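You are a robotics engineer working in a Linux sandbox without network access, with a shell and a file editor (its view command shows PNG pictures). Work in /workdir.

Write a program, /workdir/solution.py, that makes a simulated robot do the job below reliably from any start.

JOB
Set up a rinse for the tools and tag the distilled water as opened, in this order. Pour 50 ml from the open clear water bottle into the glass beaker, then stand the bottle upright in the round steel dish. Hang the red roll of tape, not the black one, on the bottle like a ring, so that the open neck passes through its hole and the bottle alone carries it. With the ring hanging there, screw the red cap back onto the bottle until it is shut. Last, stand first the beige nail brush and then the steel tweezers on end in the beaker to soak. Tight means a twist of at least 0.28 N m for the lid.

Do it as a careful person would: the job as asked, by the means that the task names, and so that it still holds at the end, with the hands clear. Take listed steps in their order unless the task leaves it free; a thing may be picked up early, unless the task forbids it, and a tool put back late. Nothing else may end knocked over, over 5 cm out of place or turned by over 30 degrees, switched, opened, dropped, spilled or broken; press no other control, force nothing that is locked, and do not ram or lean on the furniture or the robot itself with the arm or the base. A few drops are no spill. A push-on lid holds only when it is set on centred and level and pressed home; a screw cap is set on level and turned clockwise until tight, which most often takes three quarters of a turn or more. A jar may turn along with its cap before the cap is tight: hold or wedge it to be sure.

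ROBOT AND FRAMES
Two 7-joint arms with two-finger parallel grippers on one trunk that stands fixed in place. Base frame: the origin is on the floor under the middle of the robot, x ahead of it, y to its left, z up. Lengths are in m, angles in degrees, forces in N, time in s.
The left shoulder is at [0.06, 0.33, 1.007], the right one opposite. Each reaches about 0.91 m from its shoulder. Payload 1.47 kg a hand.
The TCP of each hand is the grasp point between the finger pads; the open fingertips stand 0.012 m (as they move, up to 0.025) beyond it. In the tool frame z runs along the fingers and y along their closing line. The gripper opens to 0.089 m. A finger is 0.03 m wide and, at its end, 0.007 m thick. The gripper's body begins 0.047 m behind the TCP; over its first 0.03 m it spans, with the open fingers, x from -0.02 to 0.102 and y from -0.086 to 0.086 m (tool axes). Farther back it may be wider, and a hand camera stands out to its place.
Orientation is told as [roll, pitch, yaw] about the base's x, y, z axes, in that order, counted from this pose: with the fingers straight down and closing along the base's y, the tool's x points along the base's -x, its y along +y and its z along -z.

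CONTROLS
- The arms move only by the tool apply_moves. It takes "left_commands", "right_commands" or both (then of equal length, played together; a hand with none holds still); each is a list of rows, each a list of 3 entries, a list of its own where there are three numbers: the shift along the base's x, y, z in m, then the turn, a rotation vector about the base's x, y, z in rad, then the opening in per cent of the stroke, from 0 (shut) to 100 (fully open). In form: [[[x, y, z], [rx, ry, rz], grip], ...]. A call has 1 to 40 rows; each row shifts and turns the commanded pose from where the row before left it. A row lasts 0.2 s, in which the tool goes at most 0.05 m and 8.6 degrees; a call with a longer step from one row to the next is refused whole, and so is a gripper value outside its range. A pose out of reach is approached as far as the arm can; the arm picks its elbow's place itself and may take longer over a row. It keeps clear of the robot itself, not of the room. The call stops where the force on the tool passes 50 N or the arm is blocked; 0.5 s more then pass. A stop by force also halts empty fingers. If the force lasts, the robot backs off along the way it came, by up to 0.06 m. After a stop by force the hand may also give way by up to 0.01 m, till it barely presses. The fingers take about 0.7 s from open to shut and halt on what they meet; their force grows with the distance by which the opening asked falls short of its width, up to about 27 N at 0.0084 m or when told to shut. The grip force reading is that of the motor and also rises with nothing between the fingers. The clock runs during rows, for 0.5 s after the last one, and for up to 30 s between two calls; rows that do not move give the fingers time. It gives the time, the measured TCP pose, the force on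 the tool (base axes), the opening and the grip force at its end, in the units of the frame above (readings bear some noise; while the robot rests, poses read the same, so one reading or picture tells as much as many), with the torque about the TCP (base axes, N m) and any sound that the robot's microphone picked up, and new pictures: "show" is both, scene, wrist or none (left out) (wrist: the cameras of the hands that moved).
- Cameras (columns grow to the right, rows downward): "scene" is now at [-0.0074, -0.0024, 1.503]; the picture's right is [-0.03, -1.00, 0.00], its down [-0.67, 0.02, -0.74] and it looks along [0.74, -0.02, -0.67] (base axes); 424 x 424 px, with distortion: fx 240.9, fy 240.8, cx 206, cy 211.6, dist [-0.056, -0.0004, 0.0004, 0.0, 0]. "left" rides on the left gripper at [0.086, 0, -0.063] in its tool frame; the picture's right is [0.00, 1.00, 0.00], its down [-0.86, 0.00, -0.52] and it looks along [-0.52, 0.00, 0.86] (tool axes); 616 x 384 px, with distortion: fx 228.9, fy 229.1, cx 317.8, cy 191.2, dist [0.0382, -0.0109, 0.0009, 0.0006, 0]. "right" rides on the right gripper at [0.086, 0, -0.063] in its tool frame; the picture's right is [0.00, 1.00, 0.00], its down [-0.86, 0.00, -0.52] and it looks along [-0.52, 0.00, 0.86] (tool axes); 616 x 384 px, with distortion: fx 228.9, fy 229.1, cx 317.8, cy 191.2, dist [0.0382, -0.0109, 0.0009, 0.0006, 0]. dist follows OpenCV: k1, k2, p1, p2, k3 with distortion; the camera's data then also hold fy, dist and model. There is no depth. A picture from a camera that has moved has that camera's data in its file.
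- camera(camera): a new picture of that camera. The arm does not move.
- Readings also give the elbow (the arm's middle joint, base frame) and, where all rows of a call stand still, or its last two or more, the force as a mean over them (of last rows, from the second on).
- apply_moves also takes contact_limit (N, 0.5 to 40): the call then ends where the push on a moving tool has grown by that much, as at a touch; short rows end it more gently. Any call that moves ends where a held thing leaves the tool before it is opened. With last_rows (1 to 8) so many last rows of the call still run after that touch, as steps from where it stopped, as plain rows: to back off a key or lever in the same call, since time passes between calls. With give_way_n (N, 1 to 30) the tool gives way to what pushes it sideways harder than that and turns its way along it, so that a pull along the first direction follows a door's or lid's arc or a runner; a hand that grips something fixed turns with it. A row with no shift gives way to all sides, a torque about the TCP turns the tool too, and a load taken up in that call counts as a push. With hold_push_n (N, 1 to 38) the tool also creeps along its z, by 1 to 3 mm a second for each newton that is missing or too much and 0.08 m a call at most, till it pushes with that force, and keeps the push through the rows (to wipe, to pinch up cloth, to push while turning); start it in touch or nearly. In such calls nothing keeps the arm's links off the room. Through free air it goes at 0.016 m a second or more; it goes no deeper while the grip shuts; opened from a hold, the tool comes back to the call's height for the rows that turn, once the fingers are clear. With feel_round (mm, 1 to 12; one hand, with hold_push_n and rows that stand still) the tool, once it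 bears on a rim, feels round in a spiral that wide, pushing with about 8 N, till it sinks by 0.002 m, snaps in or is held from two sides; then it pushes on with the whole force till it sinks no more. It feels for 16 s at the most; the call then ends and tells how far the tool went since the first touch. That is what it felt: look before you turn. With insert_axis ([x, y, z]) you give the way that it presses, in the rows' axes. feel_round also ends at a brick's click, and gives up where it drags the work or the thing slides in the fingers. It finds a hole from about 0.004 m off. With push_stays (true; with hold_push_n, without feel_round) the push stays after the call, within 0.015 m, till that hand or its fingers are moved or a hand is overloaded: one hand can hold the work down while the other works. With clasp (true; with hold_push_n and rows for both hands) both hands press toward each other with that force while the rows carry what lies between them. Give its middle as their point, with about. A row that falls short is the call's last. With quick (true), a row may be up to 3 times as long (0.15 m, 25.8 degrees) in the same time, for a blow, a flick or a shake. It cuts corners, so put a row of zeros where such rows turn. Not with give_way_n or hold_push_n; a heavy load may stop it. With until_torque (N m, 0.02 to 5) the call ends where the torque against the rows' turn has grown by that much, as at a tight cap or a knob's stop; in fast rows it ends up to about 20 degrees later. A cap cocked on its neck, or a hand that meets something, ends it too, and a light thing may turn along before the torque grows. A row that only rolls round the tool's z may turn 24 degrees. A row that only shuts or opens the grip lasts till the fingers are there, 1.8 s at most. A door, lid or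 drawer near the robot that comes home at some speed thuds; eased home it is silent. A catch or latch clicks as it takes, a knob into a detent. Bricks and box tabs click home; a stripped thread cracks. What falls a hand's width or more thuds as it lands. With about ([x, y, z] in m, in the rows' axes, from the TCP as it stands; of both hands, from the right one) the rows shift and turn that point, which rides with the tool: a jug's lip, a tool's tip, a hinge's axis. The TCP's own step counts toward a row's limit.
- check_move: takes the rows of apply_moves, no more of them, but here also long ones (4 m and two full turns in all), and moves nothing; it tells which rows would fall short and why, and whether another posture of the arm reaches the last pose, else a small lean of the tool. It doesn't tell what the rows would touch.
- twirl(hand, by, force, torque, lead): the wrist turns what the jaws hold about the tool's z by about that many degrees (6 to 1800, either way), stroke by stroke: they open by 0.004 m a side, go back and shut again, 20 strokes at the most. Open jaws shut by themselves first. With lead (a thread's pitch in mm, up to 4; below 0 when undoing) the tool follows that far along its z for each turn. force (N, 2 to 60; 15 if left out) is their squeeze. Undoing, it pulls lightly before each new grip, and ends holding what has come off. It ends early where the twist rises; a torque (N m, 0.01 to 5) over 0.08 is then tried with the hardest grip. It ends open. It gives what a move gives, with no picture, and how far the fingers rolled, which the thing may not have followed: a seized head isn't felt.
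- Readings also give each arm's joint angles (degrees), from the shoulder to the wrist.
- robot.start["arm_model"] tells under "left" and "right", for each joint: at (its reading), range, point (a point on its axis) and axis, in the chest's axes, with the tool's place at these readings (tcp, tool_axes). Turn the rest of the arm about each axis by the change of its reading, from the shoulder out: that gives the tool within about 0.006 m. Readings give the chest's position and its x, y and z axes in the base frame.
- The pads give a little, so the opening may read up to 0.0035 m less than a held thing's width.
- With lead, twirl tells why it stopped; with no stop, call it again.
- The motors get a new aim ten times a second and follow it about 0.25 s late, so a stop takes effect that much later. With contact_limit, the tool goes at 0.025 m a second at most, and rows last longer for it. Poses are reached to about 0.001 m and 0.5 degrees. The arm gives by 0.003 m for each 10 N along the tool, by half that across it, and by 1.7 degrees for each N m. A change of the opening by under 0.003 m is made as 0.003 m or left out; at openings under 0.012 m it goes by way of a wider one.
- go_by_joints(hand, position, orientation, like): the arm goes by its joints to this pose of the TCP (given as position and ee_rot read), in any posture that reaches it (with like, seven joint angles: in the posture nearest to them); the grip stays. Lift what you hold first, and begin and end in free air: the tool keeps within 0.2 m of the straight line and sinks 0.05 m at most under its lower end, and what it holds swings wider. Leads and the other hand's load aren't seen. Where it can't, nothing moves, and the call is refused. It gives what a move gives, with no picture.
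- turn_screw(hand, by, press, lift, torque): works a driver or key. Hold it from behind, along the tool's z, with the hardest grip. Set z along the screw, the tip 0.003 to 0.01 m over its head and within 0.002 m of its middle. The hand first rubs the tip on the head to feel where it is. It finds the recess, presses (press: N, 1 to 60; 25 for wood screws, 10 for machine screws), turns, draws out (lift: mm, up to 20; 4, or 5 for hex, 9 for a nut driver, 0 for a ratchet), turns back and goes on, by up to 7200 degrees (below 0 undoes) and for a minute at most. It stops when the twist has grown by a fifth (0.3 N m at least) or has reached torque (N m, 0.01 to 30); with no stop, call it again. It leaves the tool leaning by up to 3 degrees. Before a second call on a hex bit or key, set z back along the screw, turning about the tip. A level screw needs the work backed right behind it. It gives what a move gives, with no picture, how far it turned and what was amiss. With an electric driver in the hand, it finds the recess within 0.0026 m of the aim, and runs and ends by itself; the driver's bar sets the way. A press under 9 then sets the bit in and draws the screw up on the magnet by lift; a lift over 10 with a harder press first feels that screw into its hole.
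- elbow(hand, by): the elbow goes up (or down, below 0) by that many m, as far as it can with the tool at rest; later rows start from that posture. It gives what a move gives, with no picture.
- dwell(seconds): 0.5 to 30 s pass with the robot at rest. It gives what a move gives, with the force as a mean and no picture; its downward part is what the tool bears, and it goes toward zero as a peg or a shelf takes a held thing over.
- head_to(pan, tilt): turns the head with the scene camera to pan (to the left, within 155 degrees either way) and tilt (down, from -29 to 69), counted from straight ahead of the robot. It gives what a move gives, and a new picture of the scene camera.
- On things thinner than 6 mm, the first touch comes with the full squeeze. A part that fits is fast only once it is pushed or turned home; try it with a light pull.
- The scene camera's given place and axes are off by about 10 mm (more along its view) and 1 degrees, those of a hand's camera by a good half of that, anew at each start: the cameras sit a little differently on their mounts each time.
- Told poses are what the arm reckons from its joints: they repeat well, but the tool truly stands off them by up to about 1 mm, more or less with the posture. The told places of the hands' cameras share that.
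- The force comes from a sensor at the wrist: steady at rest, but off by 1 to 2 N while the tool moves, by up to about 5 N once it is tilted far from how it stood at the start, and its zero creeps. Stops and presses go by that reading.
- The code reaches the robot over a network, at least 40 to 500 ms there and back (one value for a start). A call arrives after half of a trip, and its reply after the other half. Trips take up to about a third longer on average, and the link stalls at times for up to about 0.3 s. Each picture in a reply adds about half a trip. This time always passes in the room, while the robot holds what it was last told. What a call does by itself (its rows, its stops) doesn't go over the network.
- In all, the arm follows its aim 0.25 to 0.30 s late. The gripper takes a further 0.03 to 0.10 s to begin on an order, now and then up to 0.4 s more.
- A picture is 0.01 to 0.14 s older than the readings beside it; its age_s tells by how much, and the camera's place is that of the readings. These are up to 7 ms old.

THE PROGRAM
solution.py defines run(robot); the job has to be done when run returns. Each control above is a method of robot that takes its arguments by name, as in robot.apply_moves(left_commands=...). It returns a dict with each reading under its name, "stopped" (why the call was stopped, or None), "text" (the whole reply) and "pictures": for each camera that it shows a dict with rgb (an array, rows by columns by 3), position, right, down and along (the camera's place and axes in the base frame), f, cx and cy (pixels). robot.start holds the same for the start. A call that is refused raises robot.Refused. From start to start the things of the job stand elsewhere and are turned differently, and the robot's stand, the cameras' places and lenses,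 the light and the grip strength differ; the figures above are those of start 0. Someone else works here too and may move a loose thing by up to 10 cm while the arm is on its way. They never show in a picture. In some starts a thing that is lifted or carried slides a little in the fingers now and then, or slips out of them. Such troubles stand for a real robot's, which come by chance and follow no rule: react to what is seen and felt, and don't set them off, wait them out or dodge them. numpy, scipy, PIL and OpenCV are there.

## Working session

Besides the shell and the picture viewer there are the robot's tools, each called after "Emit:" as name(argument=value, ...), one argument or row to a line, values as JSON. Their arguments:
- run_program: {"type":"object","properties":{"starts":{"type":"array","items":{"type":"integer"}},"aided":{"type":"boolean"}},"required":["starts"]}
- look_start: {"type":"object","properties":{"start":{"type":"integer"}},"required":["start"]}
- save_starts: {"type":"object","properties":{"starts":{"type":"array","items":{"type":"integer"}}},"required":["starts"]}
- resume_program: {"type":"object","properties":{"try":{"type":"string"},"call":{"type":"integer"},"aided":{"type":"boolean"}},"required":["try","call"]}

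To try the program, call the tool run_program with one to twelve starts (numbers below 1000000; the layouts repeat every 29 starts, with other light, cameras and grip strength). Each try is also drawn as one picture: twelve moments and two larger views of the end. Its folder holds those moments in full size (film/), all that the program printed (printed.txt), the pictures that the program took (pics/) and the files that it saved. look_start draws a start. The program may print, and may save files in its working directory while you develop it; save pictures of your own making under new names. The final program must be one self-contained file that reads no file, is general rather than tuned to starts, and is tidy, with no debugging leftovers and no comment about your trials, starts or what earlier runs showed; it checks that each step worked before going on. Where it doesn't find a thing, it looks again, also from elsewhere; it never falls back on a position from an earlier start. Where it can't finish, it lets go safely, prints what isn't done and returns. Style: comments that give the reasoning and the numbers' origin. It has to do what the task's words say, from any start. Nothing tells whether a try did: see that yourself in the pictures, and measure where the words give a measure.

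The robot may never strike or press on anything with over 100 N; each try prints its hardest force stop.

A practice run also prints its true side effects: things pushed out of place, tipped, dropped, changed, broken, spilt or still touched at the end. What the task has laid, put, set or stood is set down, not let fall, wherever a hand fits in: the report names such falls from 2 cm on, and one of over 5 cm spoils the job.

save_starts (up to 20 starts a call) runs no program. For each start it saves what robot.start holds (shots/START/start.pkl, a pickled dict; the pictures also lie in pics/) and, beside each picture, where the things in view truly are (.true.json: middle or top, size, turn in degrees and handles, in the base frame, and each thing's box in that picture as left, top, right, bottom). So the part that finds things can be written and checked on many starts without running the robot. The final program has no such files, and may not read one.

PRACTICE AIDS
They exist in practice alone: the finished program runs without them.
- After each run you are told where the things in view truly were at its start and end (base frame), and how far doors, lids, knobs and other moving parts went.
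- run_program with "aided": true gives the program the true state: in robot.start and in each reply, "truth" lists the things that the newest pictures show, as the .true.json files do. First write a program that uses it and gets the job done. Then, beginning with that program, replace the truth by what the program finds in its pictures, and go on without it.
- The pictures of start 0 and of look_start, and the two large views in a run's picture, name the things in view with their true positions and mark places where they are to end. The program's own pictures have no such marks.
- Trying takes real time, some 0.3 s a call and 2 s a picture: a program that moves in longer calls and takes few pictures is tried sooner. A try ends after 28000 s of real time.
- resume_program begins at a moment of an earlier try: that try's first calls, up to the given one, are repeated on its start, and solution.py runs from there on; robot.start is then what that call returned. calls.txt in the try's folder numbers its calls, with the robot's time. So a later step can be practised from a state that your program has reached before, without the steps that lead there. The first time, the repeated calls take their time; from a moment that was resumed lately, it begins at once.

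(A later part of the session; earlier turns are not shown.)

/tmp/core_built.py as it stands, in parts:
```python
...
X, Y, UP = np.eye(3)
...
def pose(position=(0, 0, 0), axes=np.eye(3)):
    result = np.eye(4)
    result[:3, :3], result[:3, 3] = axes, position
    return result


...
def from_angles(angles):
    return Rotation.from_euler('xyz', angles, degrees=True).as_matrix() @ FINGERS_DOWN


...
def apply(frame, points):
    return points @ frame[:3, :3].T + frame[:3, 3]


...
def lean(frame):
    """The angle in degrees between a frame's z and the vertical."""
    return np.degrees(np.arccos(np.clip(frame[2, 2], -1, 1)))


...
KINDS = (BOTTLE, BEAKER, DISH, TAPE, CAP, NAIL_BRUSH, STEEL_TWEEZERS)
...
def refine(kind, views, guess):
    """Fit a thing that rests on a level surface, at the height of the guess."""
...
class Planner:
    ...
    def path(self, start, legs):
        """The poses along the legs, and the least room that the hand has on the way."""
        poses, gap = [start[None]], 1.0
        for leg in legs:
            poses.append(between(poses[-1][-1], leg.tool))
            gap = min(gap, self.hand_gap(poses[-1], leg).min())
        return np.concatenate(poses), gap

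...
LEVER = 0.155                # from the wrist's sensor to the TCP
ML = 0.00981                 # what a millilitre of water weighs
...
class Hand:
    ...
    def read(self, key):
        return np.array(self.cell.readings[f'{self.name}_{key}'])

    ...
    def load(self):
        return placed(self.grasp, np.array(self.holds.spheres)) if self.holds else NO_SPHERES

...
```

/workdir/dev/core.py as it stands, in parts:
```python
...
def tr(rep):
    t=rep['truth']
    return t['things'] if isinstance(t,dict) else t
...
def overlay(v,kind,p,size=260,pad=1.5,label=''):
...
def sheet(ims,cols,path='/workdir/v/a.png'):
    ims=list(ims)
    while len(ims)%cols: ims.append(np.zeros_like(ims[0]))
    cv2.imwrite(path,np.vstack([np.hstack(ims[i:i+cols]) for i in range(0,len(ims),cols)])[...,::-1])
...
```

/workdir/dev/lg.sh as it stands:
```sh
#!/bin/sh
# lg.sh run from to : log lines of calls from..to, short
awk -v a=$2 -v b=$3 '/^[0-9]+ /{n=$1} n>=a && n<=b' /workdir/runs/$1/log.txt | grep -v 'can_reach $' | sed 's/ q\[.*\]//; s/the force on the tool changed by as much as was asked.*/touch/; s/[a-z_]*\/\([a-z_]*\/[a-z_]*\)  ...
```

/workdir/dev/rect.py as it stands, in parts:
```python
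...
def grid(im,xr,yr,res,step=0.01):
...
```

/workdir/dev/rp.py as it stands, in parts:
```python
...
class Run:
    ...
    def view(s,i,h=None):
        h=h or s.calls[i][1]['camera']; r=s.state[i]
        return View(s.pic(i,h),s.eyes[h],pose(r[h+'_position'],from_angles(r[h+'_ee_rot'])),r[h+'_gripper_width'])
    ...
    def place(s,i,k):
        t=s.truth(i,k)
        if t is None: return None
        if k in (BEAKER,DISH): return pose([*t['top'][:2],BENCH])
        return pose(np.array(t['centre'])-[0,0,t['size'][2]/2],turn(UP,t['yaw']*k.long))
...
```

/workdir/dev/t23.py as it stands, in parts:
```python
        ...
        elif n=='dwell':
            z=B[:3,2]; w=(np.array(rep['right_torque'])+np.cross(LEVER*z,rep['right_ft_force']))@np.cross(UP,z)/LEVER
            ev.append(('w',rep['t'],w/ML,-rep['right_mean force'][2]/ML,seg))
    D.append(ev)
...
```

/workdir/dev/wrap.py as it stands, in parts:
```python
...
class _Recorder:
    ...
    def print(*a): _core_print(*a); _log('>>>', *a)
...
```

```bash
cd /workdir; n=$(grep -B3 'FORCED' runs/018_start220/log.txt | grep -o '^[0-9]* ' | tail -1); W=190 dev/lg.sh 018_start220 $n 205 | grep -v 'fit beaker' | head -90
```

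```text
156 249.5 persist/soak_brush/soak/go/move/_play2 r (703.1,-252.7,927.0) x^97.1 w36.0 F[-0.2,0.5,-0.5]
>>> FORCED DROP at [ 0.723 -0.255  0.875] lean 50
157 252.3 persist/soak_brush/soak/go/move/_play2 r (703.2,-252.8,927.0) x^97.1 w0.0 F[-0.1,0.4,-0.1] heard: thud
>>> stand the nail brush in the beaker: the nail brush slipped out of the fingers
158 253.4 persist/recover/release/move/_play2 r (703.1,-252.8,927.0) x^97.1 w20.1 F[-0.2,0.6,0.0]
160 256.1 persist/soak_brush/where/watch/go/move/_play2 r (710.7,-246.6,996.2) x^65.0 w88.7 F[-0.2,-0.1,-0.1]
161 0.0 persist/soak_brush/watch/look right
      TRUE nail brush (739.0,-319.0,822.0) -> (639.0,-322.0,767.0) yaw 16.0 tilt 77
      cand nail brush [0.56, 0.31, 0.23]
      fit nail brush 0.55 at (645.7,-332.2,767.0) lean 0.0 d(-2.3,-6.2,0.0) err (6.7,-10.2,0.0)
      fit nail brush 0.23 at (616.2,-340.2,767.0) lean 0.0 d(8.2,-6.2,-0.0) err (-22.8,-18.2,-0.0)
      fit nail brush 0.04 at (686.3,-309.9,767.0) lean 0.0 d(0.3,2.1,-0.0) err (47.3,12.1,-0.0)
      cand nail brush [0.41, 0.27, 0.26]
      fit nail brush 0.46 at (639.2,-334.4,767.0) lean 0.0 d(3.2,3.6,0.0) err (0.2,-12.4,0.0)
      fit nail brush 0.30 at (664.2,-313.4,767.0) lean 0.0 d(-3.8,-1.4,0.0) err (25.2,8.6,0.0)
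      fit nail brush 0.29 at (600.3,-345.7,767.0) lean 0.0 d(4.3,-1.7,-0.0) err (-38.7,-23.7,-0.0)
      cand nail brush [0.82, 0.41, 0.39]
      fit nail brush 1.00 at (640.4,-319.1,767.0) lean 0.0 d(-1.6,2.9,-0.0) err (1.4,2.9,-0.0)
      fit nail brush 0.55 at (673.5,-309.8,767.0) lean 0.0 d(-8.5,2.2,-0.0) err (34.5,12.2,-0.0)
      fit nail brush 0.67 at (602.6,-329.4,767.0) lean 0.0 d(0.6,-1.4,-0.0) err (-36.4,-7.4,-0.0)
162 260.5 persist/soak_brush/soak/take/reach_for/go/swing/move/_play2 r (632.3,-266.0,1119.5) x^64.9 w88.7 F[0.4,0.1,-0.2]
163 263.3 persist/soak_brush/soak/take/go/swing r (539.3,-347.9,1120.0) x^50.0 w88.7 F[-0.3,0.5,-0.3]
165 265.5 persist/soak_brush/soak/take/reach_for/go/move/_play2 r (538.6,-347.7,909.5) x^50.1 w60.0 F[-0.3,0.1,-0.3]
166 0.0 persist/soak_brush/soak/reach_for/look right
      fit nail brush 0.88 at (641.2,-318.3,767.0) lean 0.0 d(0.8,0.8,-0.0) err (2.2,3.7,-0.0)
167 267.4 persist/soak_brush/soak/take/reach_for/move/_play2 r (571.5,-338.1,822.1) x^50.1 w60.0 F[-0.1,0.3,-0.4]
168 0.0 persist/soak_brush/soak/reach_for/look right
      fit nail brush 0.90 at (641.0,-318.7,767.0) lean 0.0 d(-0.2,-0.4,-0.0) err (2.0,3.3,-0.0)
      cand beaker [0.04, 0.04, 0.03]
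169 270.3 persist/soak_brush/soak/take/reach_for/touch/_play2 r (595.5,-331.4,781.5) x^49.9 w60.0 F[-0.3,0.2,-0.3]
170 271.9 persist/soak_brush/soak/take/lift/seize/move/_play2 r (595.3,-331.5,781.5) x^49.9 w34.0 F[-0.5,0.2,-0.4]
171 273.3 persist/soak_brush/soak/take/lift/back_out/move/_play2 r (595.1,-331.6,835.6) x^49.7 w34.0 F[-0.1,0.1,-1.3]
172 0.0 persist/soak_brush/soak/lift/look right
      TRUE nail brush (639.0,-322.0,767.0) -> (641.0,-319.0,824.0) yaw 16.0 tilt 90
      fit nail brush 0.77 at (640.8,-318.9,821.3) lean 0.3 d(0.0,-0.0,0.0) err (-0.2,0.1,-2.7)
      fit nail brush 0.99 at (642.6,-319.0,824.6) lean 0.3 d(1.7,-0.1,3.4) err (1.6,0.0,0.6)
      fit nail brush 1.00 at (642.3,-319.0,824.0) lean 3.1 d(2.3,0.1,2.8) err (1.3,-0.0,0.0)
174 280.4 persist/soak_brush/soak/go/move/_play2 r (656.2,-140.0,1010.6) x^140.1 w34.0 F[-0.4,-0.1,-0.9]
175 0.0 persist/soak/look right
      TRUE nail brush (641.0,-319.0,824.0) -> (669.0,-140.0,964.0) yaw -34.0 tilt 90
      fit nail brush 0.78 at (667.5,-139.6,961.5) lean 90.2 d(0.0,-0.0,0.0) err (-1.5,0.4,-2.5)
      fit nail brush 0.97 at (670.9,-139.9,964.2) lean 90.2 d(3.4,-0.3,2.7) err (1.9,0.1,0.2)
      fit nail brush 0.98 at (671.3,-139.9,964.5) lean 88.0 d(3.7,-0.3,2.3) err (2.3,0.1,0.5)
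176 282.4 persist/soak_brush/soak/move/_play2 r (711.3,-143.8,956.2) x^140.0 w34.0 F[-0.3,0.2,-1.0]
177 0.0 persist/soak/look right
      TRUE nail brush (669.0,-140.0,964.0) -> (724.0,-144.0,910.0) yaw -30.0 tilt 90
      fit nail brush 0.94 at (725.9,-143.6,909.8) lean 90.1 d(0.0,0.0,0.0) err (1.9,0.4,-0.2)
      fit nail brush 0.95 at (726.1,-143.5,910.1) lean 90.1 d(0.2,0.1,0.3) err (2.1,0.5,0.1)
      fit nail brush 0.95 at (726.5,-143.5,910.4) lean 87.8 d(0.6,0.1,-0.1) err (2.5,0.5,0.4)
178 289.0 persist/soak_brush/soak/touch/_play2 r (711.7,-142.8,851.5) x^140.0 w34.0 F[-0.2,0.8,-0.5] STOP stopped in row 30 (right hand): touch
179 289.8 persist/soak_brush/soak/move/_play2 r (710.8,-143.8,852.7) x^140.0 w34.0 F[0.2,0.7,-0.6]
180 295.4 persist/soak_brush/soak/deliver/release/move/_play2 r (710.8,-143.6,852.6) x^139.9 w37.2 F[-0.1,0.8,-0.4]
181 297.4 persist/soak_brush/soak/deliver/back_out/move/_play2 r (665.2,-143.4,951.3) x^139.9 w37.6 F[-0.3,0.1,-2.7]
183 302.9 persist/soak_brush/verify/watch/go/move/_play2 r (706.4,-168.3,951.6) x^65.4 w43.2 F[-0.6,0.2,-2.5]
184 0.0 persist/soak_brush/watch/look right
      TRUE nail brush (724.0,-144.0,910.0) -> (726.0,-133.0,928.0) yaw 58.0 tilt 87
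      TRUE beaker (718.0,-143.0,845.0) -> (749.0,-86.0,1009.0) yaw 153.0 tilt None
      cand beaker [0.2, 0.18, 0.16]
>>> stand the nail brush in the beaker: lost sight of the beaker
186 306.1 persist/soak_brush/where/watch/go/move/_play2 r (708.5,-150.8,995.7) x^64.8 w44.0 F[-0.7,-0.1,-2.5]
187 0.0 persist/soak_brush/watch/look right
      TRUE nail brush (726.0,-133.0,928.0) -> (744.0,-130.0,973.0) yaw 27.0 tilt 86
      TRUE beaker (749.0,-86.0,1009.0) -> (787.0,-101.0,1054.0) yaw 123.0 tilt None
      cand beaker [0.26, 0.24, 0.22]
189 308.6 persist/soak_brush/where/watch/go/move/_play2 r (635.3,-227.5,995.7) x^65.2 w44.9 F[0.1,-0.2,-2.3]
190 0.0 persist/soak_brush/watch/look right
      TRUE nail brush (744.0,-130.0,973.0) -> (676.0,-227.0,973.0) yaw -3.0 tilt 86
      TRUE beaker (787.0,-101.0,1054.0) -> (728.0,-223.0,1053.0) yaw 94.0 tilt None
      cand beaker [0.24, 0.23, 0.2]
192 311.1 persist/soak_brush/where/watch/go/move/_play2 r (634.7,-22.4,996.3) x^64.9 w45.6 F[-0.9,0.2,-2.8]
193 0.0 persist/soak_brush/watch/look right
      TRUE nail brush (676.0,-227.0,973.0) -> (676.0,-22.0,974.0) yaw -3.0 tilt 85
      TRUE beaker (728.0,-223.0,1053.0) -> (728.0,-17.0,1054.0) yaw 94.0 tilt None
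      cand beaker [0.28, 0.21, 0.2]
195 316.0 persist/soak_brush/where/watch/go/move/_play2 r (637.1,-423.6,996.8) x^65.1 w46.4 F[-0.1,-0.2,-1.6]
196 0.0 persist/soak_brush/watch/look right
      TRUE nail brush (676.0,-22.0,974.0) -> (673.0,-444.0,975.0) yaw -34.0 tilt 85
      TRUE beaker (728.0,-17.0,1054.0) -> (720.0,-465.0,1054.0) yaw 64.0 tilt None
      cand beaker [0.34, 0.28, 0.24]
198 318.2 persist/soak_brush/where/park/go/move/_play2 r (559.9,-439.7,1099.2) x^65.0 w46.7 F[0.1,-0.1,-2.5]
200 322.3 persist/soak_brush/where/watch/go/move/_play2 l (642.7,167.0,996.5) x^64.9 w88.7 F[1.7,0.3,0.3]
201 0.0 persist/soak_brush/watch/look left
      TRUE nail brush (673.0,-444.0,975.0) -> (596.0,-459.0,1079.0) yaw -34.0 tilt 85
      TRUE beaker (720.0,-465.0,1054.0) -> (643.0,-481.0,1157.0) yaw 64.0 tilt None
      cand beaker [0.37, 0.35, 0.34]
>>> stand the nail brush in the beaker: the right hand has no free way to look
>>> stand the nail brush in the beaker: the right hand has no free way to look
>>> stand the nail brush in the beaker: the right hand has no free way to look
>>> stand the nail brush in the beaker: the right hand has no free way to look
>>> stand the nail brush in the beaker: the right hand has no free way to look
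```

View /workdir/runs/018_start220/film.png

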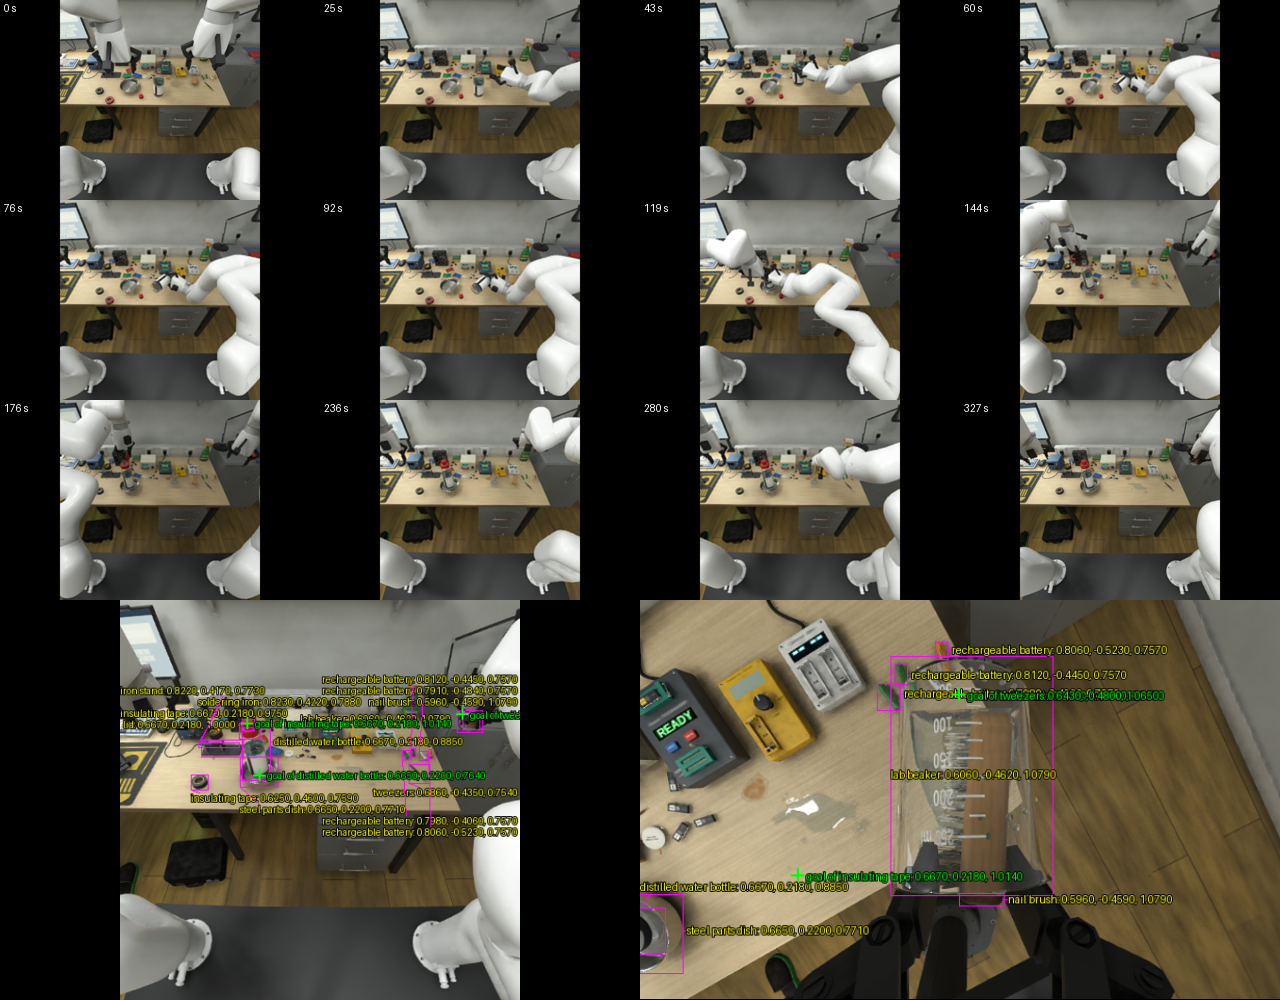

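```bash
cd /workdir/dev; export OMP_NUM_THREADS=1 OPENBLAS_NUM_THREADS=1; cat > t57.py <<'E'
# release of the tools in the beaker: tilt, height of the free end over the floor, finger depth, widths, beaker shift
from rp import *
for f in sorted(glob.glob('/workdir/runs/'+sys.argv[1]+'/calls.pkl')):
    d=os.path.dirname(f); calls=pickle.load(open(f,'rb')); log=open(d+'/log.txt').read().split('\n'); W={int(l.split()[0]):l.split()[2] for l in log if l[:1].isdigit() and len(l.split())>2}
    def tru(i,n):
        r=calls[i][2]
        tt=[t for t in tr(r) if t['name']==n] if isinstance(r,dict) and r.get('pictures') and 'truth' in r else []
        return np.array(tt[0].get('centre',tt[0].get('top'))) if tt else None
    for i,w in W.items():
        if '/soak/' in w and '/touch' in w and 'reach_for' not in w and 'put_down' not in w:
            r=calls[i][2]; T=pose(r['right_position'],from_angles(r['right_ee_rot'])); n='nail brush' if 'brush' in w else 'tweezers'
            if len(sys.argv)>2 and sys.argv[2] not in n: continue
            c=tru(i-1,n); z0=calls[i-2][2]['right_position'][2]
            h=None if c is None else (c[2]-(.0475 if 'brush' in w else .06)-(z0-T[2,3])-.754)*1000
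            low=min(apply(T,np.array([x,0,.024]))[2] for x in(-.015,.015))
            rel=[j for j in range(i,i+6) if 'release' in W.get(j,'')]
            b0=[b for j in range(i-6,i) for b in [tru(j,'beaker')] if b is not None]; b1=[b for j in range(i,min(i+12,len(calls))) for b in [tru(j,'beaker')] if b is not None]
            print(d[-12:],n[:4],f"z^{180-lean(T):.0f} cam{np.sign(T[2,0]):.0f} end {h and round(h)} inside {(0.845-low)*1000:.0f} w {r['right_gripper_width']*1000:.1f}",[(round(calls[j][2]['right_gripper_width']*1000,1),round((calls[j][2]['right_position'][2]-T[2,3])*1000)) for j in rel],((b1[0]-b0[-1])*1000)[:2] if b0 and b1 else '','F',r['right_ft_force'])
E
python3 t57.py '01[1238]_*'
```

```text
011_start205 nail z^50 cam-1 end 8 inside 13 w 36.0 [(41.5, 0)] [0. 0.] F [-1.3, -1.6, 2.0]
011_start206 nail z^86 cam1 end 23 inside 3 w 36.1 [] [0. 0.] F [-0.3, -0.2, 0.8]
011_start206 nail z^87 cam1 end 20 inside 2 w 35.6 [] [0. 0.] F [0.1, -0.4, 0.8]
011_start206 nail z^87 cam1 end 20 inside 3 w 35.6 [] [0. 0.] F [-0.1, -0.2, 0.7]
011_start206 nail z^87 cam1 end 21 inside 3 w 35.6 [] [0. 0.] F [-0.4, -0.1, 0.9]
011_start207 nail z^86 cam1 end 20 inside 3 w 36.0 [] [0. 0.] F [-0.7, 0.1, -1.5]
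011_start207 nail z^88 cam1 end 17 inside 2 w 35.5 []  F [0.0, 0.1, -1.8]
011_start207 nail z^87 cam1 end 17 inside 2 w 35.5 []  F [0.1, 0.2, -2.0]
011_start207 nail z^88 cam1 end 17 inside 1 w 35.5 []  F [0.0, 0.0, -1.9]
011_start208 nail z^87 cam1 end 21 inside 2 w 35.7 [] [0. 0.] F [-1.1, -4.1, 2.8]
011_start208 nail z^86 cam1 end 21 inside 2 w 35.7 [] [0. 0.] F [-0.7, -4.4, 2.4]
011_start208 nail z^86 cam1 end 22 inside 2 w 35.7 [] [0. 0.] F [-1.4, -4.4, 2.6]
011_start208 nail z^86 cam1 end 21 inside 2 w 35.7 [] [0. 0.] F [-1.3, -4.1, 3.2]
012_start203 nail z^50 cam-1 end 12 inside 13 w 35.9 [(42.1, 1)]  F [0.5, -0.6, 0.4]
012_start203 twee z^90 cam1 end 0 inside -14 w 3.6 [(22.1, 1)]  F [-0.4, 0.6, 0.7]
012_start204 nail z^82 cam1 end 14 inside 5 w 36.0 [(41.5, 1)]  F [0.1, -0.9, -0.7]
012_start204 twee z^100 cam1 end 0 inside -12 w 4.0 [(22.1, 1)]  F [-0.2, -1.1, -0.9]
012_start205 nail z^72 cam1 end 10 inside 10 w 36.0 [(41.5, 2)] [-1.  0.] F [-1.3, -2.5, -2.4]
012_start205 twee z^90 cam1 end 1 inside -13 w 3.5 [(22.0, 1)] [0. 0.] F [-2.5, -4.0, -0.9]
012_start206 nail z^50 cam-1 end 8 inside 14 w 36.3 [(42.0, 1)] [0. 0.] F [0.6, -0.2, 1.0]
013_start208 nail z^92 cam1 end 21 inside -2 w 35.7 [(41.7, 1)] [0. 0.] F [-1.2, -4.9, 2.9]
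013_start208 twee z^90 cam1 end 0 inside -8 w 4.5 [(21.9, 1)] [0. 0.] F [-1.1, -4.6, 3.2]
013_start209 nail z^50 cam-1 end 9 inside 14 w 36.0 [(42.1, 1)] [-1.  0.] F [0.1, 0.5, 0.6]
013_start209 twee z^90 cam1 end 0 inside -11 w 4.0 [(22.0, 1)] [0. 0.] F [-0.4, 1.0, 0.9]
013_start211 nail z^50 cam-1 end 8 inside 13 w 36.0 [(42.0, 1)] [0. 0.] F [0.3, 0.3, 0.1]
013_start211 twee z^90 cam1 end 0 inside -8 w 4.4 [(22.0, 1)] [0. 0.] F [-0.1, 0.6, 0.4]
013_start212 nail z^50 cam-1 end 7 inside 12 w 36.0 [(42.0, 1)] [0. 0.] F [0.0, -0.4, 0.8]
013_start212 twee z^90 cam1 end 0 inside -5 w 4.3 [(22.1, 1)] [0. 0.] F [0.1, -0.3, 1.1]
013_start213 nail z^72 cam1 end 7 inside 10 w 36.0 [(41.5, 1)] [0. 0.] F [0.1, 0.8, -0.4]
013_start213 twee z^90 cam1 end 0 inside -9 w 4.1 [(22.0, 1)] [0. 0.] F [0.3, 0.5, 0.8]
013_start214 nail z^50 cam-1 end 11 inside 15 w 36.0 [(42.0, 1)] [0. 0.] F [-0.8, 0.6, -0.4]
013_start214 twee z^90 cam1 end 91 inside -103 w 3.6 [] [0. 0.] F [-0.8, 0.3, 0.0]
013_start214 twee z^90 cam1 end 0 inside -12 w 3.6 [(22.0, 1)] [0. 0.] F [-1.0, 0.1, 0.2]
018_start220 nail z^50 cam-1 end 4 inside 20 w 34.0 [(37.2, 1)] [31. 57.] F [-0.2, 0.8, -0.5]
018_start221 nail z^60 cam-1 end 86 inside -67 w 36.1 [] [0. 0.] F [0.4, 0.6, -0.5]
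018_start221 nail z^60 cam-1 end 6 inside 12 w 36.1 [(42.1, 1)] [1. 1.] F [0.9, -0.4, 0.0]
018_start221 twee z^90 cam1 end 0.0 inside -8 w 4.4 [(22.1, 1)] [0. 0.] F [0.7, 0.5, -0.1]
018_start222 nail z^60 cam-1 end 9 inside 12 w 35.9 [(38.0, 0)] [-14. -55.] F [0.1, 0.6, 0.4]
018_start222 twee z^90 cam1 end 0 inside -9 w 4.4 [(22.1, 1)] [0. 0.] F [0.6, 0.8, 1.3]
018_start223 nail z^82 cam1 end 12 inside 6 w 33.9 [(42.0, 1)] [0. 3.] F [-1.0, -0.9, 1.1]
018_start223 twee z^90 cam1 end 0 inside -13 w 3.6 [(22.1, 1)] [0. 0.] F [-0.3, 0.2, 1.1]
018_start225 nail z^92 cam1 end 22 inside -2 w 36.0 [(42.0, 1)] [0. 0.] F [0.0, 0.6, 1.2]
018_start225 twee z^90 cam1 end 0 inside -9 w 4.1 [(22.0, 1)] [0. 0.] F [0.4, 0.5, 1.8]
018_start226 nail z^60 cam-1 end 8 inside 12 w 34.0 [(42.0, 1)] [0. 0.] F [0.4, 0.0, 1.1]
018_start226 twee z^100 cam1 end 5 inside -11 w 4.4 [(21.9, 1)]  F [-0.7, 0.0, 1.9]
018_start227 nail z^82 cam1 end 11 inside 4 w 34.0 [(42.1, 1)] [-1.  5.] F [-0.1, -0.2, 0.2]
018_start227 twee z^80 cam1 end 0 inside -8 w 3.9 [(22.1, 1)] [0. 0.] F [-0.4, 0.0, 0.1]
```

```bash
cd /workdir; n=$(grep -B12 'did not come down' runs/018_start221/log.txt | grep -o '^[0-9]* ' | tail -1); W=190 dev/lg.sh 018_start221 $((n-8)) $((n+7)) | awk '/fit beaker/{b=$0;next} {if(b)print b; b=""; print}' | sed 's/_play2//'; echo; grep -B14 'lost sight of the dish' runs/018_start22[13]/log.txt | cut -d/ -f3- | cut -c1-170 | grep -v 'fit bottle'
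```

```text
175 295.9 persist/soak_brush/soak/take/lift/seize/move/ r (658.2,-245.5,781.7) x^60.0 w36.1 F[-0.2,0.7,1.5]
176 297.3 persist/soak_brush/soak/take/lift/back_out/move/ r (658.4,-245.0,836.7) x^60.0 w36.1 F[-0.8,0.3,-0.6]
177 0.0 persist/soak_brush/soak/lift/look right
      TRUE nail brush (689.0,-285.0,767.0) -> (689.0,-284.0,821.0) yaw -52.0 tilt 0
      fit nail brush 0.99 at (688.3,-281.2,822.0) lean 0.1 d(0.0,-0.0,0.0) err (-0.7,2.8,1.0)
      fit nail brush 0.99 at (688.4,-281.5,822.3) lean 0.1 d(0.1,-0.2,0.3) err (-0.6,2.5,1.3)
      fit nail brush 1.00 at (688.5,-281.7,822.8) lean 2.1 d(-0.1,0.0,0.8) err (-0.5,2.3,1.8)
179 302.1 persist/soak_brush/soak/go/move/ r (705.0,-165.0,1008.3) x^150.3 w36.1 F[1.2,-1.0,-0.9]
180 0.0 persist/soak/look right
      TRUE nail brush (689.0,-284.0,821.0) -> (707.0,-149.0,957.0) yaw 145.0 tilt 90
      fit nail brush 0.16 at (708.3,-150.7,961.2) lean 90.3 d(-0.0,0.0,-0.0) err (1.3,-1.7,4.2)
      fit nail brush 0.97 at (707.0,-148.0,960.3) lean 90.3 d(-1.3,2.7,-0.8) err (0.0,1.0,3.3)
      fit nail brush 0.97 at (707.0,-148.4,960.1) lean 92.0 d(-1.4,2.3,-0.5) err (-0.0,0.6,3.1)
      fit beaker 0.82 at (720.2,-92.2,845.0) lean 0.0 d(2.9,3.1,0.0) err (2.2,7.8,0.0)
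181 304.1 persist/soak_brush/soak/move/ r (718.0,-103.0,959.0) x^149.6 w36.1 F[0.3,-0.3,-0.7]
182 0.0 persist/soak/look right
      TRUE nail brush (707.0,-149.0,957.0) -> (721.0,-88.0,909.0) yaw -169.0 tilt 90
      fit nail brush 0.63 at (720.0,-86.6,910.8) lean 89.6 d(0.0,-0.0,0.0) err (-1.0,1.4,1.8)
      fit nail brush 0.99 at (720.8,-86.8,912.3) lean 89.6 d(0.9,-0.2,1.5) err (-0.2,1.2,3.3)
      fit nail brush 0.99 at (720.7,-87.3,912.0) lean 91.9 d(0.8,-0.6,1.9) err (-0.3,0.7,3.0)
183 306.5 persist/soak_brush/soak/touch/ r (719.0,-102.7,937.2) x^149.7 w36.1 F[0.4,0.6,-0.5] STOP stopped in row 8 (right hand): touch
>>> stand the nail brush in the beaker: the nail brush did not come down to the floor of the beaker
184 307.4 persist/recover/back_out/move/ r (717.2,-102.9,958.8) x^149.7 w36.1 F[0.3,-0.6,-0.9]
186 309.4 persist/soak_brush/soak/go/move/ r (684.2,-154.2,1007.4) x^150.3 w36.1 F[0.6,-0.1,-1.4]
187 0.0 persist/soak/look right
      TRUE nail brush (721.0,-88.0,909.0) -> (692.0,-142.0,958.0) yaw 124.0 tilt 90
      fit nail brush 1.00 at (692.6,-139.4,960.9) lean 90.3 d(-0.0,-0.0,-0.0) err (0.6,2.6,2.9)
      fit nail brush 1.00 at (691.9,-140.7,960.8) lean 90.3 d(-0.7,-1.3,-0.1) err (-0.1,1.3,2.8)
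      fit nail brush 1.00 at (691.6,-141.1,960.6) lean 92.6 d(-1.0,-1.8,0.3) err (-0.4,0.9,2.6)
      fit beaker 0.64 at (721.7,-94.2,845.0) lean 0.0 d(1.5,-2.0,-0.0) err (3.7,5.8,0.0)
188 311.5 persist/soak_brush/soak/move/ r (717.5,-103.4,958.6) x^149.7 w36.1 F[0.3,-0.3,-1.0]
189 0.0 persist/soak/look right
      TRUE nail brush (692.0,-142.0,958.0) -> (724.0,-91.0,908.0) yaw 166.0 tilt 90
      fit nail brush 0.99 at (725.0,-90.3,911.8) lean 89.7 d(-0.0,0.0,-0.0) err (1.0,0.7,3.8)
      fit nail brush 1.00 at (724.5,-90.1,911.7) lean 89.7 d(-0.5,0.2,-0.2) err (0.5,0.9,3.7)
      fit nail brush 1.00 at (724.3,-90.4,911.4) lean 91.6 d(-0.7,-0.1,0.2) err (0.3,0.6,3.4)
190 318.0 persist/soak_brush/soak/touch/ r (717.9,-104.1,858.4) x^150.2 w36.1 F[0.9,-0.4,0.0] STOP stopped in row 28 (right hand): touch

log.txt-72 99.9 persist/pour/let_run/weigh/weigh 1.77 2.88
log.txt-73 101.0 persist/pour/let_run/weigh/weigh 1.75 2.89
log.txt-74 102.1 persist/pour/let_run/weigh/weigh 1.73 2.86
log.txt-75 103.2 persist/pour/let_run/weigh/weigh 1.70 2.88
log.txt->>> poured 53 ml
log.txt-76 110.2 persist/pour/back_out/move/_play2 r (678.7,-171.3,1010.4) x^0.2 w69.2 F[-0.1,0.1,-2.6] q[32,20,-35,121,127,73,-140]
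log.txt-77 0.0 persist/stand_bottle/set_in_dish/go/can_reach 
log.txt-78 114.5 persist/stand_bottle/set_in_dish/go/move/_play2 r (577.7,288.1,1005.3) x^0.2 w69.2 F[0.7,0.3,-3.3] q[56,42,-15,83,144,45,-141]
log.txt-79 0.0 persist/stand_bottle/set_in_dish/watch/go/can_reach 
log.txt-80 117.7 persist/stand_bottle/set_in_dish/watch/go/move/_play2 l (571.9,289.8,1148.0) x^64.9 w88.8 F[0.0,-0.4,-0.4] q[36,-3,-40,96,21,76,-67]
log.txt-81 0.0 persist/stand_bottle/set_in_dish/watch/look left
log.txt-      TRUE bottle (624.0,-13.0,876.0) -> (579.0,291.0,987.0) yaw 145.0 tilt 1
log.txt-      fit dish 0.15 at (574.4,288.4,770.0) lean 0.0 d(0.6,-0.3,0.0) err (1.4,0.4,0.0)
log.txt-      cand dish [0.11, 0.1, 0.09]
log.txt:>>> stand the bottle in the dish: lost sight of the dish
--
log.txt-63 89.6 persist/pour/let_run/weigh/weigh 1.70 1.24
log.txt-64 90.7 persist/pour/let_run/weigh/weigh 1.67 1.26
log.txt-65 91.8 persist/pour/let_run/weigh/weigh 1.70 1.25
log.txt-66 92.9 persist/pour/let_run/weigh/weigh 1.71 1.24
log.txt->>> poured 51 ml
log.txt-67 99.2 persist/pour/back_out/move/_play2 r (567.8,-305.4,1010.9) x^0.1 w70.8 F[-1.1,-0.8,-1.3] q[12,13,-40,130,98,95,-140]
log.txt-68 0.0 persist/stand_bottle/set_in_dish/go/can_reach 
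log.txt-69 104.7 persist/stand_bottle/set_in_dish/go/move/_play2 r (601.3,300.1,1004.5) x^0.2 w70.3 F[-1.2,-0.2,-1.1] q[51,47,-9,74,140,41,-141]
log.txt-70 0.0 persist/stand_bottle/set_in_dish/watch/go/can_reach 
log.txt-71 107.6 persist/stand_bottle/set_in_dish/watch/go/move/_play2 l (597.0,305.2,1148.5) x^65.1 w88.8 F[-0.1,0.2,-0.1] q[33,4,-42,89,26,79,-71]
log.txt-72 0.0 persist/stand_bottle/set_in_dish/watch/look left
log.txt-      TRUE bottle (487.0,-161.0,878.0) -> (600.0,297.0,985.0) yaw -59.0 tilt 1
log.txt-      fit dish 0.00 at (598.8,303.4,770.0) lean 0.0 d(0.0,0.0,0.0) err (0.8,0.4,0.0)
log.txt-      cand dish [0.13, 0.12, 0.11]
log.txt:>>> stand the bottle in the dish: lost sight of the dish
```

```bash
cd /workdir/dev; export OMP_NUM_THREADS=1 OPENBLAS_NUM_THREADS=1; cat > t58.py <<'E'
# errors of the beaker's confirmations in a run set
from rp import *
import re
for f in sorted(glob.glob('/workdir/runs/'+sys.argv[1]+'/log.txt')):
    out=[]; best=None; who=''
    for l in list(open(f))+['0 0 end']:
        if l[:1].isdigit():
            if best and best[0]>.5: out.append(f'{who}:{best[0]:.2f}({best[1]:.0f},{best[2]:.0f})')
            best=None; p=l.split()[2].split('/'); who=l.split()[0]+(p[1][:2]+p[1][5:7]+'.'+p[-2][:2] if len(p)>2 else '')
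        m=re.match(r'\s+fit beaker (\S+) .*err \((\S+?),(\S+?),',l)
        if m and (best is None or float(m[1])>best[0]): best=tuple(map(float,m.groups()))
    print(f.split('/')[-2][-3:],*[o for o in out if '.re' not in o])
E
python3 t58.py '01[38]_*'; cat > t59.py <<'E'
from rp import *
R=Run(sys.argv[1]); k={k.name[:3]:k for k in KINDS}[sys.argv[2]]; ims=[]
for i in map(int,sys.argv[3:]):
    v=R.view(i); p=R.place(i,k); ims.append(overlay(v,k,p,400,label=f'{i} true')); q,s=refine(k,[v],p); print(i,s,(q-p)[:3,3]*1000)
sheet(ims,4)
E
python3 t59.py 018_start221 bea 180 187 $(grep 'pour/look' ../runs/018_start221/log.txt | cut -d' ' -f1 | head -2)
```

```text
207 59po.po:0.85(2,5) 61po.po:1.00(2,6) 75po.le:1.00(2,5)
208 4:0.91(-1,-1) 29po.po:0.97(-3,3) 31po.po:0.92(-3,3) 45po.le:0.89(-3,3) 149sobr.so:1.00(-4,-0) 158sobr.wa:0.74(-4,-0) 170sotw.so:1.00(-3,-0) 179sotw.wa:0.80(-4,-1)
209 4:0.83(-2,-2) 29po.po:0.86(2,1) 31po.po:0.93(2,2) 45po.le:0.98(2,2) 147sobr.so:0.92(-1,0) 156sobr.wa:0.70(-2,-3) 168sotw.so:0.98(0,-0) 177sotw.wa:0.75(1,-2)
210 4:0.92(1,-0) 29po.po:0.89(1,4) 31po.po:0.83(1,4) 45po.le:0.84(1,5)
211 4:0.96(0,-0) 29po.po:0.94(-1,4) 31po.po:1.00(-3,1) 45po.le:1.00(-3,1) 152sobr.so:0.98(4,3) 161sobr.wa:0.85(-1,4) 173sotw.so:0.86(-3,1) 182sotw.wa:0.98(-3,-0)
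212 4:0.93(0,-1) 29po.po:0.96(-1,2) 31po.po:1.00(-2,2) 45po.le:1.00(-2,2) 158sobr.so:1.00(2,4) 167sobr.wa:1.00(-2,3) 188sotw.so:0.93(-2,0) 197sotw.wa:0.98(-2,-1)
213 4:0.88(0,-2) 29po.po:0.91(3,1) 31po.po:0.95(2,-0) 45po.le:1.00(2,-0) 145sobr.so:0.88(2,1) 154sobr.wa:1.00(2,-0) 166sotw.so:0.87(3,0) 175sotw.wa:0.92(2,-0)
214 4:0.83(0,-1) 29po.po:0.88(1,4) 31po.po:0.92(2,4) 45po.le:0.94(2,4) 155sobr.so:1.00(-1,-2) 164sobr.wa:0.77(-1,0) 176sotw.so:0.88(-3,3) 183sotw.so:0.96(-1,2) 192sotw.wa:0.76(-0,1)
220 4:0.89(0,-1) 29po.po:0.91(3,3) 31po.po:0.83(3,3) 45po.le:0.83(3,2) 175sobr.so:0.74(3,-0) 187sobr.wa:0.59(-93,223) 196sobr.wa:0.58(121,97) 201sobr.wa:1.00(-137,643)
221 4:0.86(1,-1) 29po.po:0.85(-1,5) 31po.po:0.97(1,6) 45po.le:0.97(1,7) 180sobr.so:0.89(2,8) 187sobr.so:0.66(4,5) 196sobr.wa:0.96(-1,3) 208sotw.so:0.98(-2,3) 217sotw.wa:0.96(-2,1)
222 4:0.95(0,-1) 29po.po:0.93(-0,1) 31po.po:0.89(-0,1) 45po.le:0.86(-0,1) 159sobr.so:0.78(-2,2) 168sobr.wa:0.74(-2,-1) 171sobr.wa:0.78(-1,-0) 183sotw.so:0.95(-1,1) 192sotw.wa:0.70(-1,0)
223 4:0.97(0,-1) 29po.po:0.90(2,4) 31po.po:0.90(3,5) 45po.le:0.90(3,5) 182sobr.so:0.96(1,3) 191sobr.wa:0.94(-0,1) 205sotw.so:0.98(3,-0) 214sotw.wa:1.00(3,1)
224 4:0.95(-0,-2) 29po.po:1.00(1,1) 31po.po:0.85(1,0) 45po.le:0.93(0,0)
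225 4:0.93(-0,-1) 29po.po:0.82(-2,4) 31po.po:0.69(-1,4) 45po.le:0.86(-0,8) 165sobr.so:0.80(-1,2) 174sobr.wa:0.83(-2,2) 188sotw.so:0.80(-2,2) 197sotw.wa:0.86(-2,1)
226 4:0.94(-1,-0) 29po.po:0.74(-2,2) 31po.po:0.84(-3,2) 45po.le:0.84(-3,2) 172sobr.so:0.91(-0,-4) 181sobr.wa:0.66(-1,-3) 193sotw.so:0.64(0,0) 202sotw.wa:0.70(-0,1)
227 4:0.97(0,-1) 29po.po:0.94(3,5) 31po.po:0.79(2,7) 45po.le:0.79(2,7) 164sobr.so:0.96(-0,5) 173sobr.wa:0.95(-0,2) 185sotw.so:1.00(1,2) 194sotw.wa:0.85(1,2)
180 0.8823529411764706 [ 2.55  7.96 -0.  ]
187 0.65625 [3.96 5.74 0.  ]
29 0.8309859154929577 [-0.71  4.68  0.  ]
31 0.96875 [0.95 6.47 0.  ]
```

View /workdir/v/a.png

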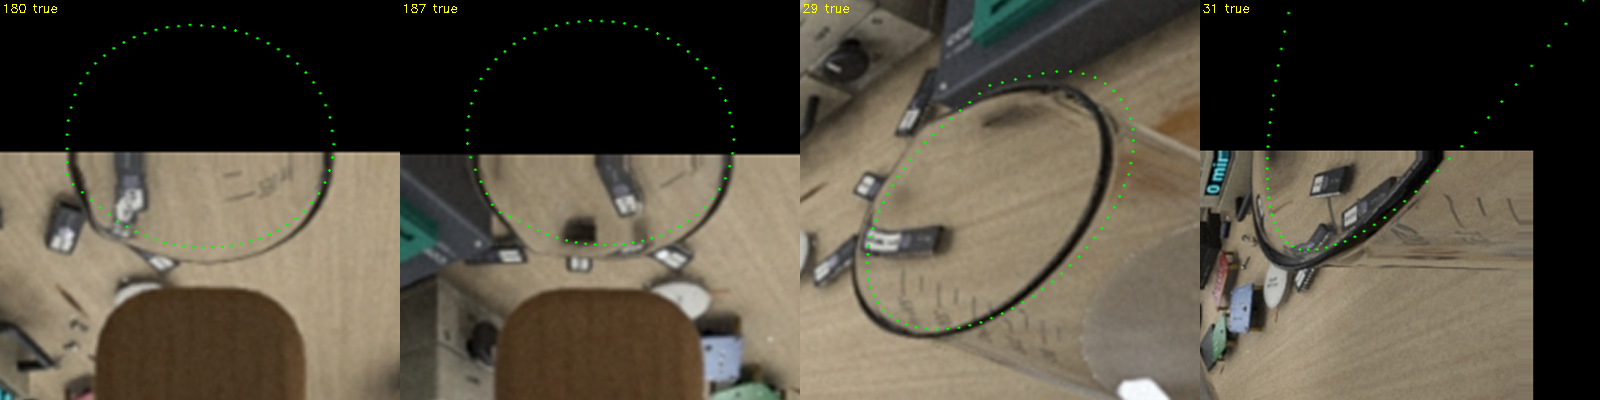

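```bash
cd /workdir/dev; export OMP_NUM_THREADS=1 OPENBLAS_NUM_THREADS=1; cat t31.py | head -50; cat > t60.py <<'E'
# pour traces
from rp import *
import matplotlib; matplotlib.use('Agg'); import matplotlib.pyplot as plt
D=[os.path.dirname(f) for p in sys.argv[1:] for f in sorted(glob.glob('/workdir/runs/'+p+'/calls.pkl'))]
fig,ax=plt.subplots((len(D)+3)//4,4,figsize=(18,3.6*((len(D)+3)//4)),squeeze=False)
for a,d in zip(ax.flat,D):
    calls=pickle.load(open(d+'/calls.pkl','rb')); log=open(d+'/log.txt').read().split('\n'); W={int(l.split()[0]):l.split()[2] for l in log if l[:1].isdigit() and len(l.split())>2}
    rows=[]
    for i,w in W.items():
        if 'let_run' in w and calls[i][0]=='dwell':
            r=calls[i][2]; R=from_angles(r['right_ee_rot']); z=R[:,2]
            rows.append((r['t'],np.degrees(np.arccos(R[2,0])),(np.array(r['right_torque'])+np.cross(LEVER*z,r['right_ft_force']))@np.cross(UP,z)/LEVER,-r['right_mean force'][2]))
    t,ti,q,f=np.array(rows).T; t-=t[11]
    a.plot(t,(q[:12].mean()-q)/ML,'.',t,(f[:12].mean()-f)/ML,'.-',t,(ti-ti[0])*10,'-'); a.axhline(50,c='k',lw=.5); a.grid(); a.set_title(d[-3:]+f' rest {ti[0]:.1f} '+[l for l in log if 'poured' in l][0][4:]+f' tq {(q[:12].mean()-q[-7:].mean())/ML:.0f}')
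plt.tight_layout(); plt.savefig('/workdir/v/a.png',dpi=90)
E
python3 t60.py '018_*' '013_start20[89]' '013_start21[34]'
```

```text
# closed-loop pour against several flow laws
from core import *
rng=np.random.default_rng(1)
class Sim:
    def __init__(s,law): s.law=law; s.on=92+rng.normal()*.5+(rng.random()<.1)*rng.normal()*1.2; s.V=0; s.tilt=89; s.q=[]; s.t=0; s.net=rng.uniform(.05,.6); s.fz=0; s.k=27.3*np.exp(rng.normal()*.08); s.peak=0; s.moves=0
    def tick(s,dt):
        for _ in range(int(dt/.05+.5)):
            s.t+=.05
            while s.q and s.q[0][0]<=s.t: s.tilt=s.q.pop(0)[1]
            h=max(s.k*(s.tilt-s.on)-s.V,0); r=s.law(h); s.V+=r*.05; s.peak=max(s.peak,r)
    def move(s,tilt,degrees): s.tick(s.net/2+.05); s.aim=tilt+rng.normal()*.2; s.q.append((s.t+.45,s.aim)); s.tick(.4+.5); s.readings['t']=s.t; s.tick(s.net/2); s.fz+=rng.normal()*15; s.moves+=1
    def weigh(s):
        s.tick(s.net/2+.05+.25); f=s.V+s.fz+rng.normal()*1.2; s.tick(.25); q=s.V+rng.normal()*4; s.readings['t']=s.t; s.tick(s.net/2); return -np.array([q,f])*ML
    def weight(s,n): return np.mean([s.weigh()[0] for _ in range(n)])
    def look(s): pass
    def confirm(s,*a): pass
    def spout(s,a,t): return t
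    thing=property(lambda s:pose(axes=turn(X,s.aim)))
for name,law in (('linear',lambda h:h/3.65),('weir',lambda h:h**1.5/17),('fast',lambda h:h/2),('slow',lambda h:h/6),('floor',lambda h:(h>2)*(h/4+.7))):
    R=[]
    for n in range(40):
        s=Sim(law); s.readings={'t':0}; s.right=s; s.poured=0
        Job.let_run(s,0,89,92); R.append((s.V,s.poured,s.t,s.peak,s.moves))
    R=np.array(R); print(name,'mean',R.mean(0),'sd',R.std(0),'range',R[:,0].min().round(),R[:,0].max().round())Traceback (most recent call last):
  File "/workdir/dev/t60.py", line 3, in <module>
    import matplotlib; matplotlib.use('Agg'); import matplotlib.pyplot as plt
    ^^^^^^^^^^^^^^^^^
ModuleNotFoundError: No module named 'matplotlib'
```

View /workdir/v/a.png

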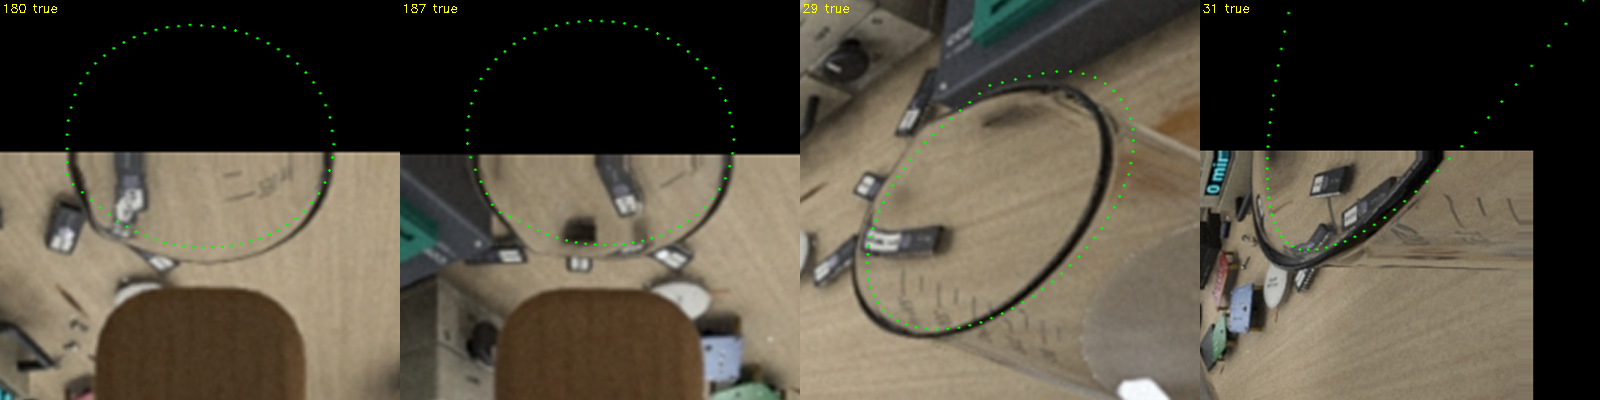

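```bash
cd /workdir/dev; export OMP_NUM_THREADS=1 OPENBLAS_NUM_THREADS=1; cat > t60.py <<'E'
# pour traces: per stretch between moves, the tilt, then torque/force losses in ml
from rp import *
D=[os.path.dirname(f) for p in sys.argv[1:] for f in sorted(glob.glob('/workdir/runs/'+p+'/calls.pkl'))]
for d in D:
    calls=pickle.load(open(d+'/calls.pkl','rb')); log=open(d+'/log.txt').read().split('\n'); W={int(l.split()[0]):l.split()[2] for l in log if l[:1].isdigit() and len(l.split())>2}
    rows=[]; seg=0
    for i,w in W.items():
        if 'let_run' in w and calls[i][0]=='apply_moves': seg+=1
        if 'let_run' in w and calls[i][0]=='dwell':
            r=calls[i][2]; R=from_angles(r['right_ee_rot']); z=R[:,2]
            rows.append((seg,r['t'],np.degrees(np.arccos(R[2,0])),(np.array(r['right_torque'])+np.cross(LEVER*z,r['right_ft_force']))@np.cross(UP,z)/LEVER,-r['right_mean force'][2]))
    s,t,ti,q,f=np.array(rows).T; q=(q[:12].mean()-q)/ML; f=(f[:12].mean()-f)/ML
    print(d[-3:],[l for l in log if 'poured' in l][0][4:],f'tq {q[-7:].mean():.0f} dt {t[1]-t[0]:.1f} rest {ti[0]:.1f}',end=' ')
    if os.environ.get('V'):
        print()
        for k in np.unique(s)[1:]: print(f'   {ti[s==k][0]:.1f} q',*q[s==k].round().astype(int),'| f',*f[s==k].round().astype(int))
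    else: print(ti[np.r_[False,np.diff(s)>0]].round(1))
E
V=1 python3 t60.py '018_*' '013_start208'
```

```text
220 poured 55 ml tq 55 dt 1.1 rest 89.1 
   92.8 q 2 11 6 11 | f 27 29 32 37
   93.8 q 24 24 34 34 | f 14 21 27 31
   93.8 q 40 45 45 36 | f 41 45 46 48
   93.7 q 46 46 45 41 | f 50 50 51 51
   94.3 q 54 | f 48
   89.2 q 56 55 55 54 59 55 54 54 | f 51 51 53 54 53 53 54 53
221 poured 53 ml tq 56 dt 1.1 rest 89.0 
   92.6 q 7 8 4 13 | f 41 43 44 46
   93.6 q 23 27 31 29 | f -20 -17 -10 -8
   94.2 q 35 41 45 46 45 44 46 45 | f 22 25 31 31 34 35 35 37
   94.3 q 49 | f 54
   88.9 q 56 57 55 51 53 55 57 61 | f 19 19 18 18 18 17 20 18
222 poured 52 ml tq 54 dt 1.2 rest 88.8 
   92.5 q 7 11 7 10 | f -13 -8 -3 2
   93.1 q 27 28 33 34 | f 11 15 20 21
   93.7 q 34 36 44 37 47 47 43 | f 38 44 48 50 48 52 46
   93.7 q 52 43 51 54 | f 30 30 29 31
   88.7 q 50 58 50 54 50 53 54 60 | f 64 63 66 65 65 64 68 68
223 poured 51 ml tq 54 dt 1.1 rest 88.8 
   92.8 q 3 16 6 12 | f 19 29 29 29
   93.7 q 26 26 42 38 49 44 | f 32 41 48 54 56 62
   88.7 q 47 54 48 57 54 57 54 53 | f 72 68 68 68 73 71 72 73
224 poured 59 ml tq 59 dt 1.2 rest 89.3 
   92.6 q 14 19 28 25 | f 19 26 30 33
   93.2 q 32 37 40 40 | f 17 22 26 30
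   93.2 q 51 47 51 41 | f 33 33 33 34
   93.9 q 59 | f 75
   89.0 q 59 60 65 59 56 59 59 55 | f 64 63 63 62 63 64 63 62
225 poured 48 ml tq 47 dt 1.5 rest 88.7 
   92.5 q 0 1 1 5 | f -4 -2 3 7
   93.7 q 8 23 20 24 | f 18 27 37 39
   94.1 q 35 38 48 49 49 | f 46 50 52 55 59
   88.9 q 37 45 47 47 51 47 41 51 | f 72 72 74 76 74 73 71 76
226 poured 53 ml tq 53 dt 1.2 rest 89.1 
   92.5 q -7 6 7 14 | f 21 29 33 37
   93.1 q 28 28 28 28 | f 65 66 69 72
   93.4 q 34 40 46 46 | f 66 69 69 69
   94.0 q 42 | f 82
   88.6 q 50 57 50 57 55 52 49 50 | f 99 98 98 97 96 98 99 97
227 poured 47 ml tq 45 dt 1.0 rest 89.1 
   92.6 q 4 10 14 14 | f -11 -5 -1 3
   93.5 q 19 32 42 40 45 50 | f 25 32 39 42 45 46
   89.0 q 46 39 46 49 43 44 42 48 | f 46 45 45 45 44 41 42 42
208 poured 55 ml tq 57 dt 1.2 rest 89.3 
   92.5 q 10 10 11 14 | f -30 -29 -26 -23
   93.3 q 18 25 22 26 | f -5 3 8 11
   93.8 q 42 49 45 50 54 | f 23 27 29 29 32
   89.2 q 58 59 59 55 59 52 57 59 | f 31 33 34 34 36 36 35 37
```

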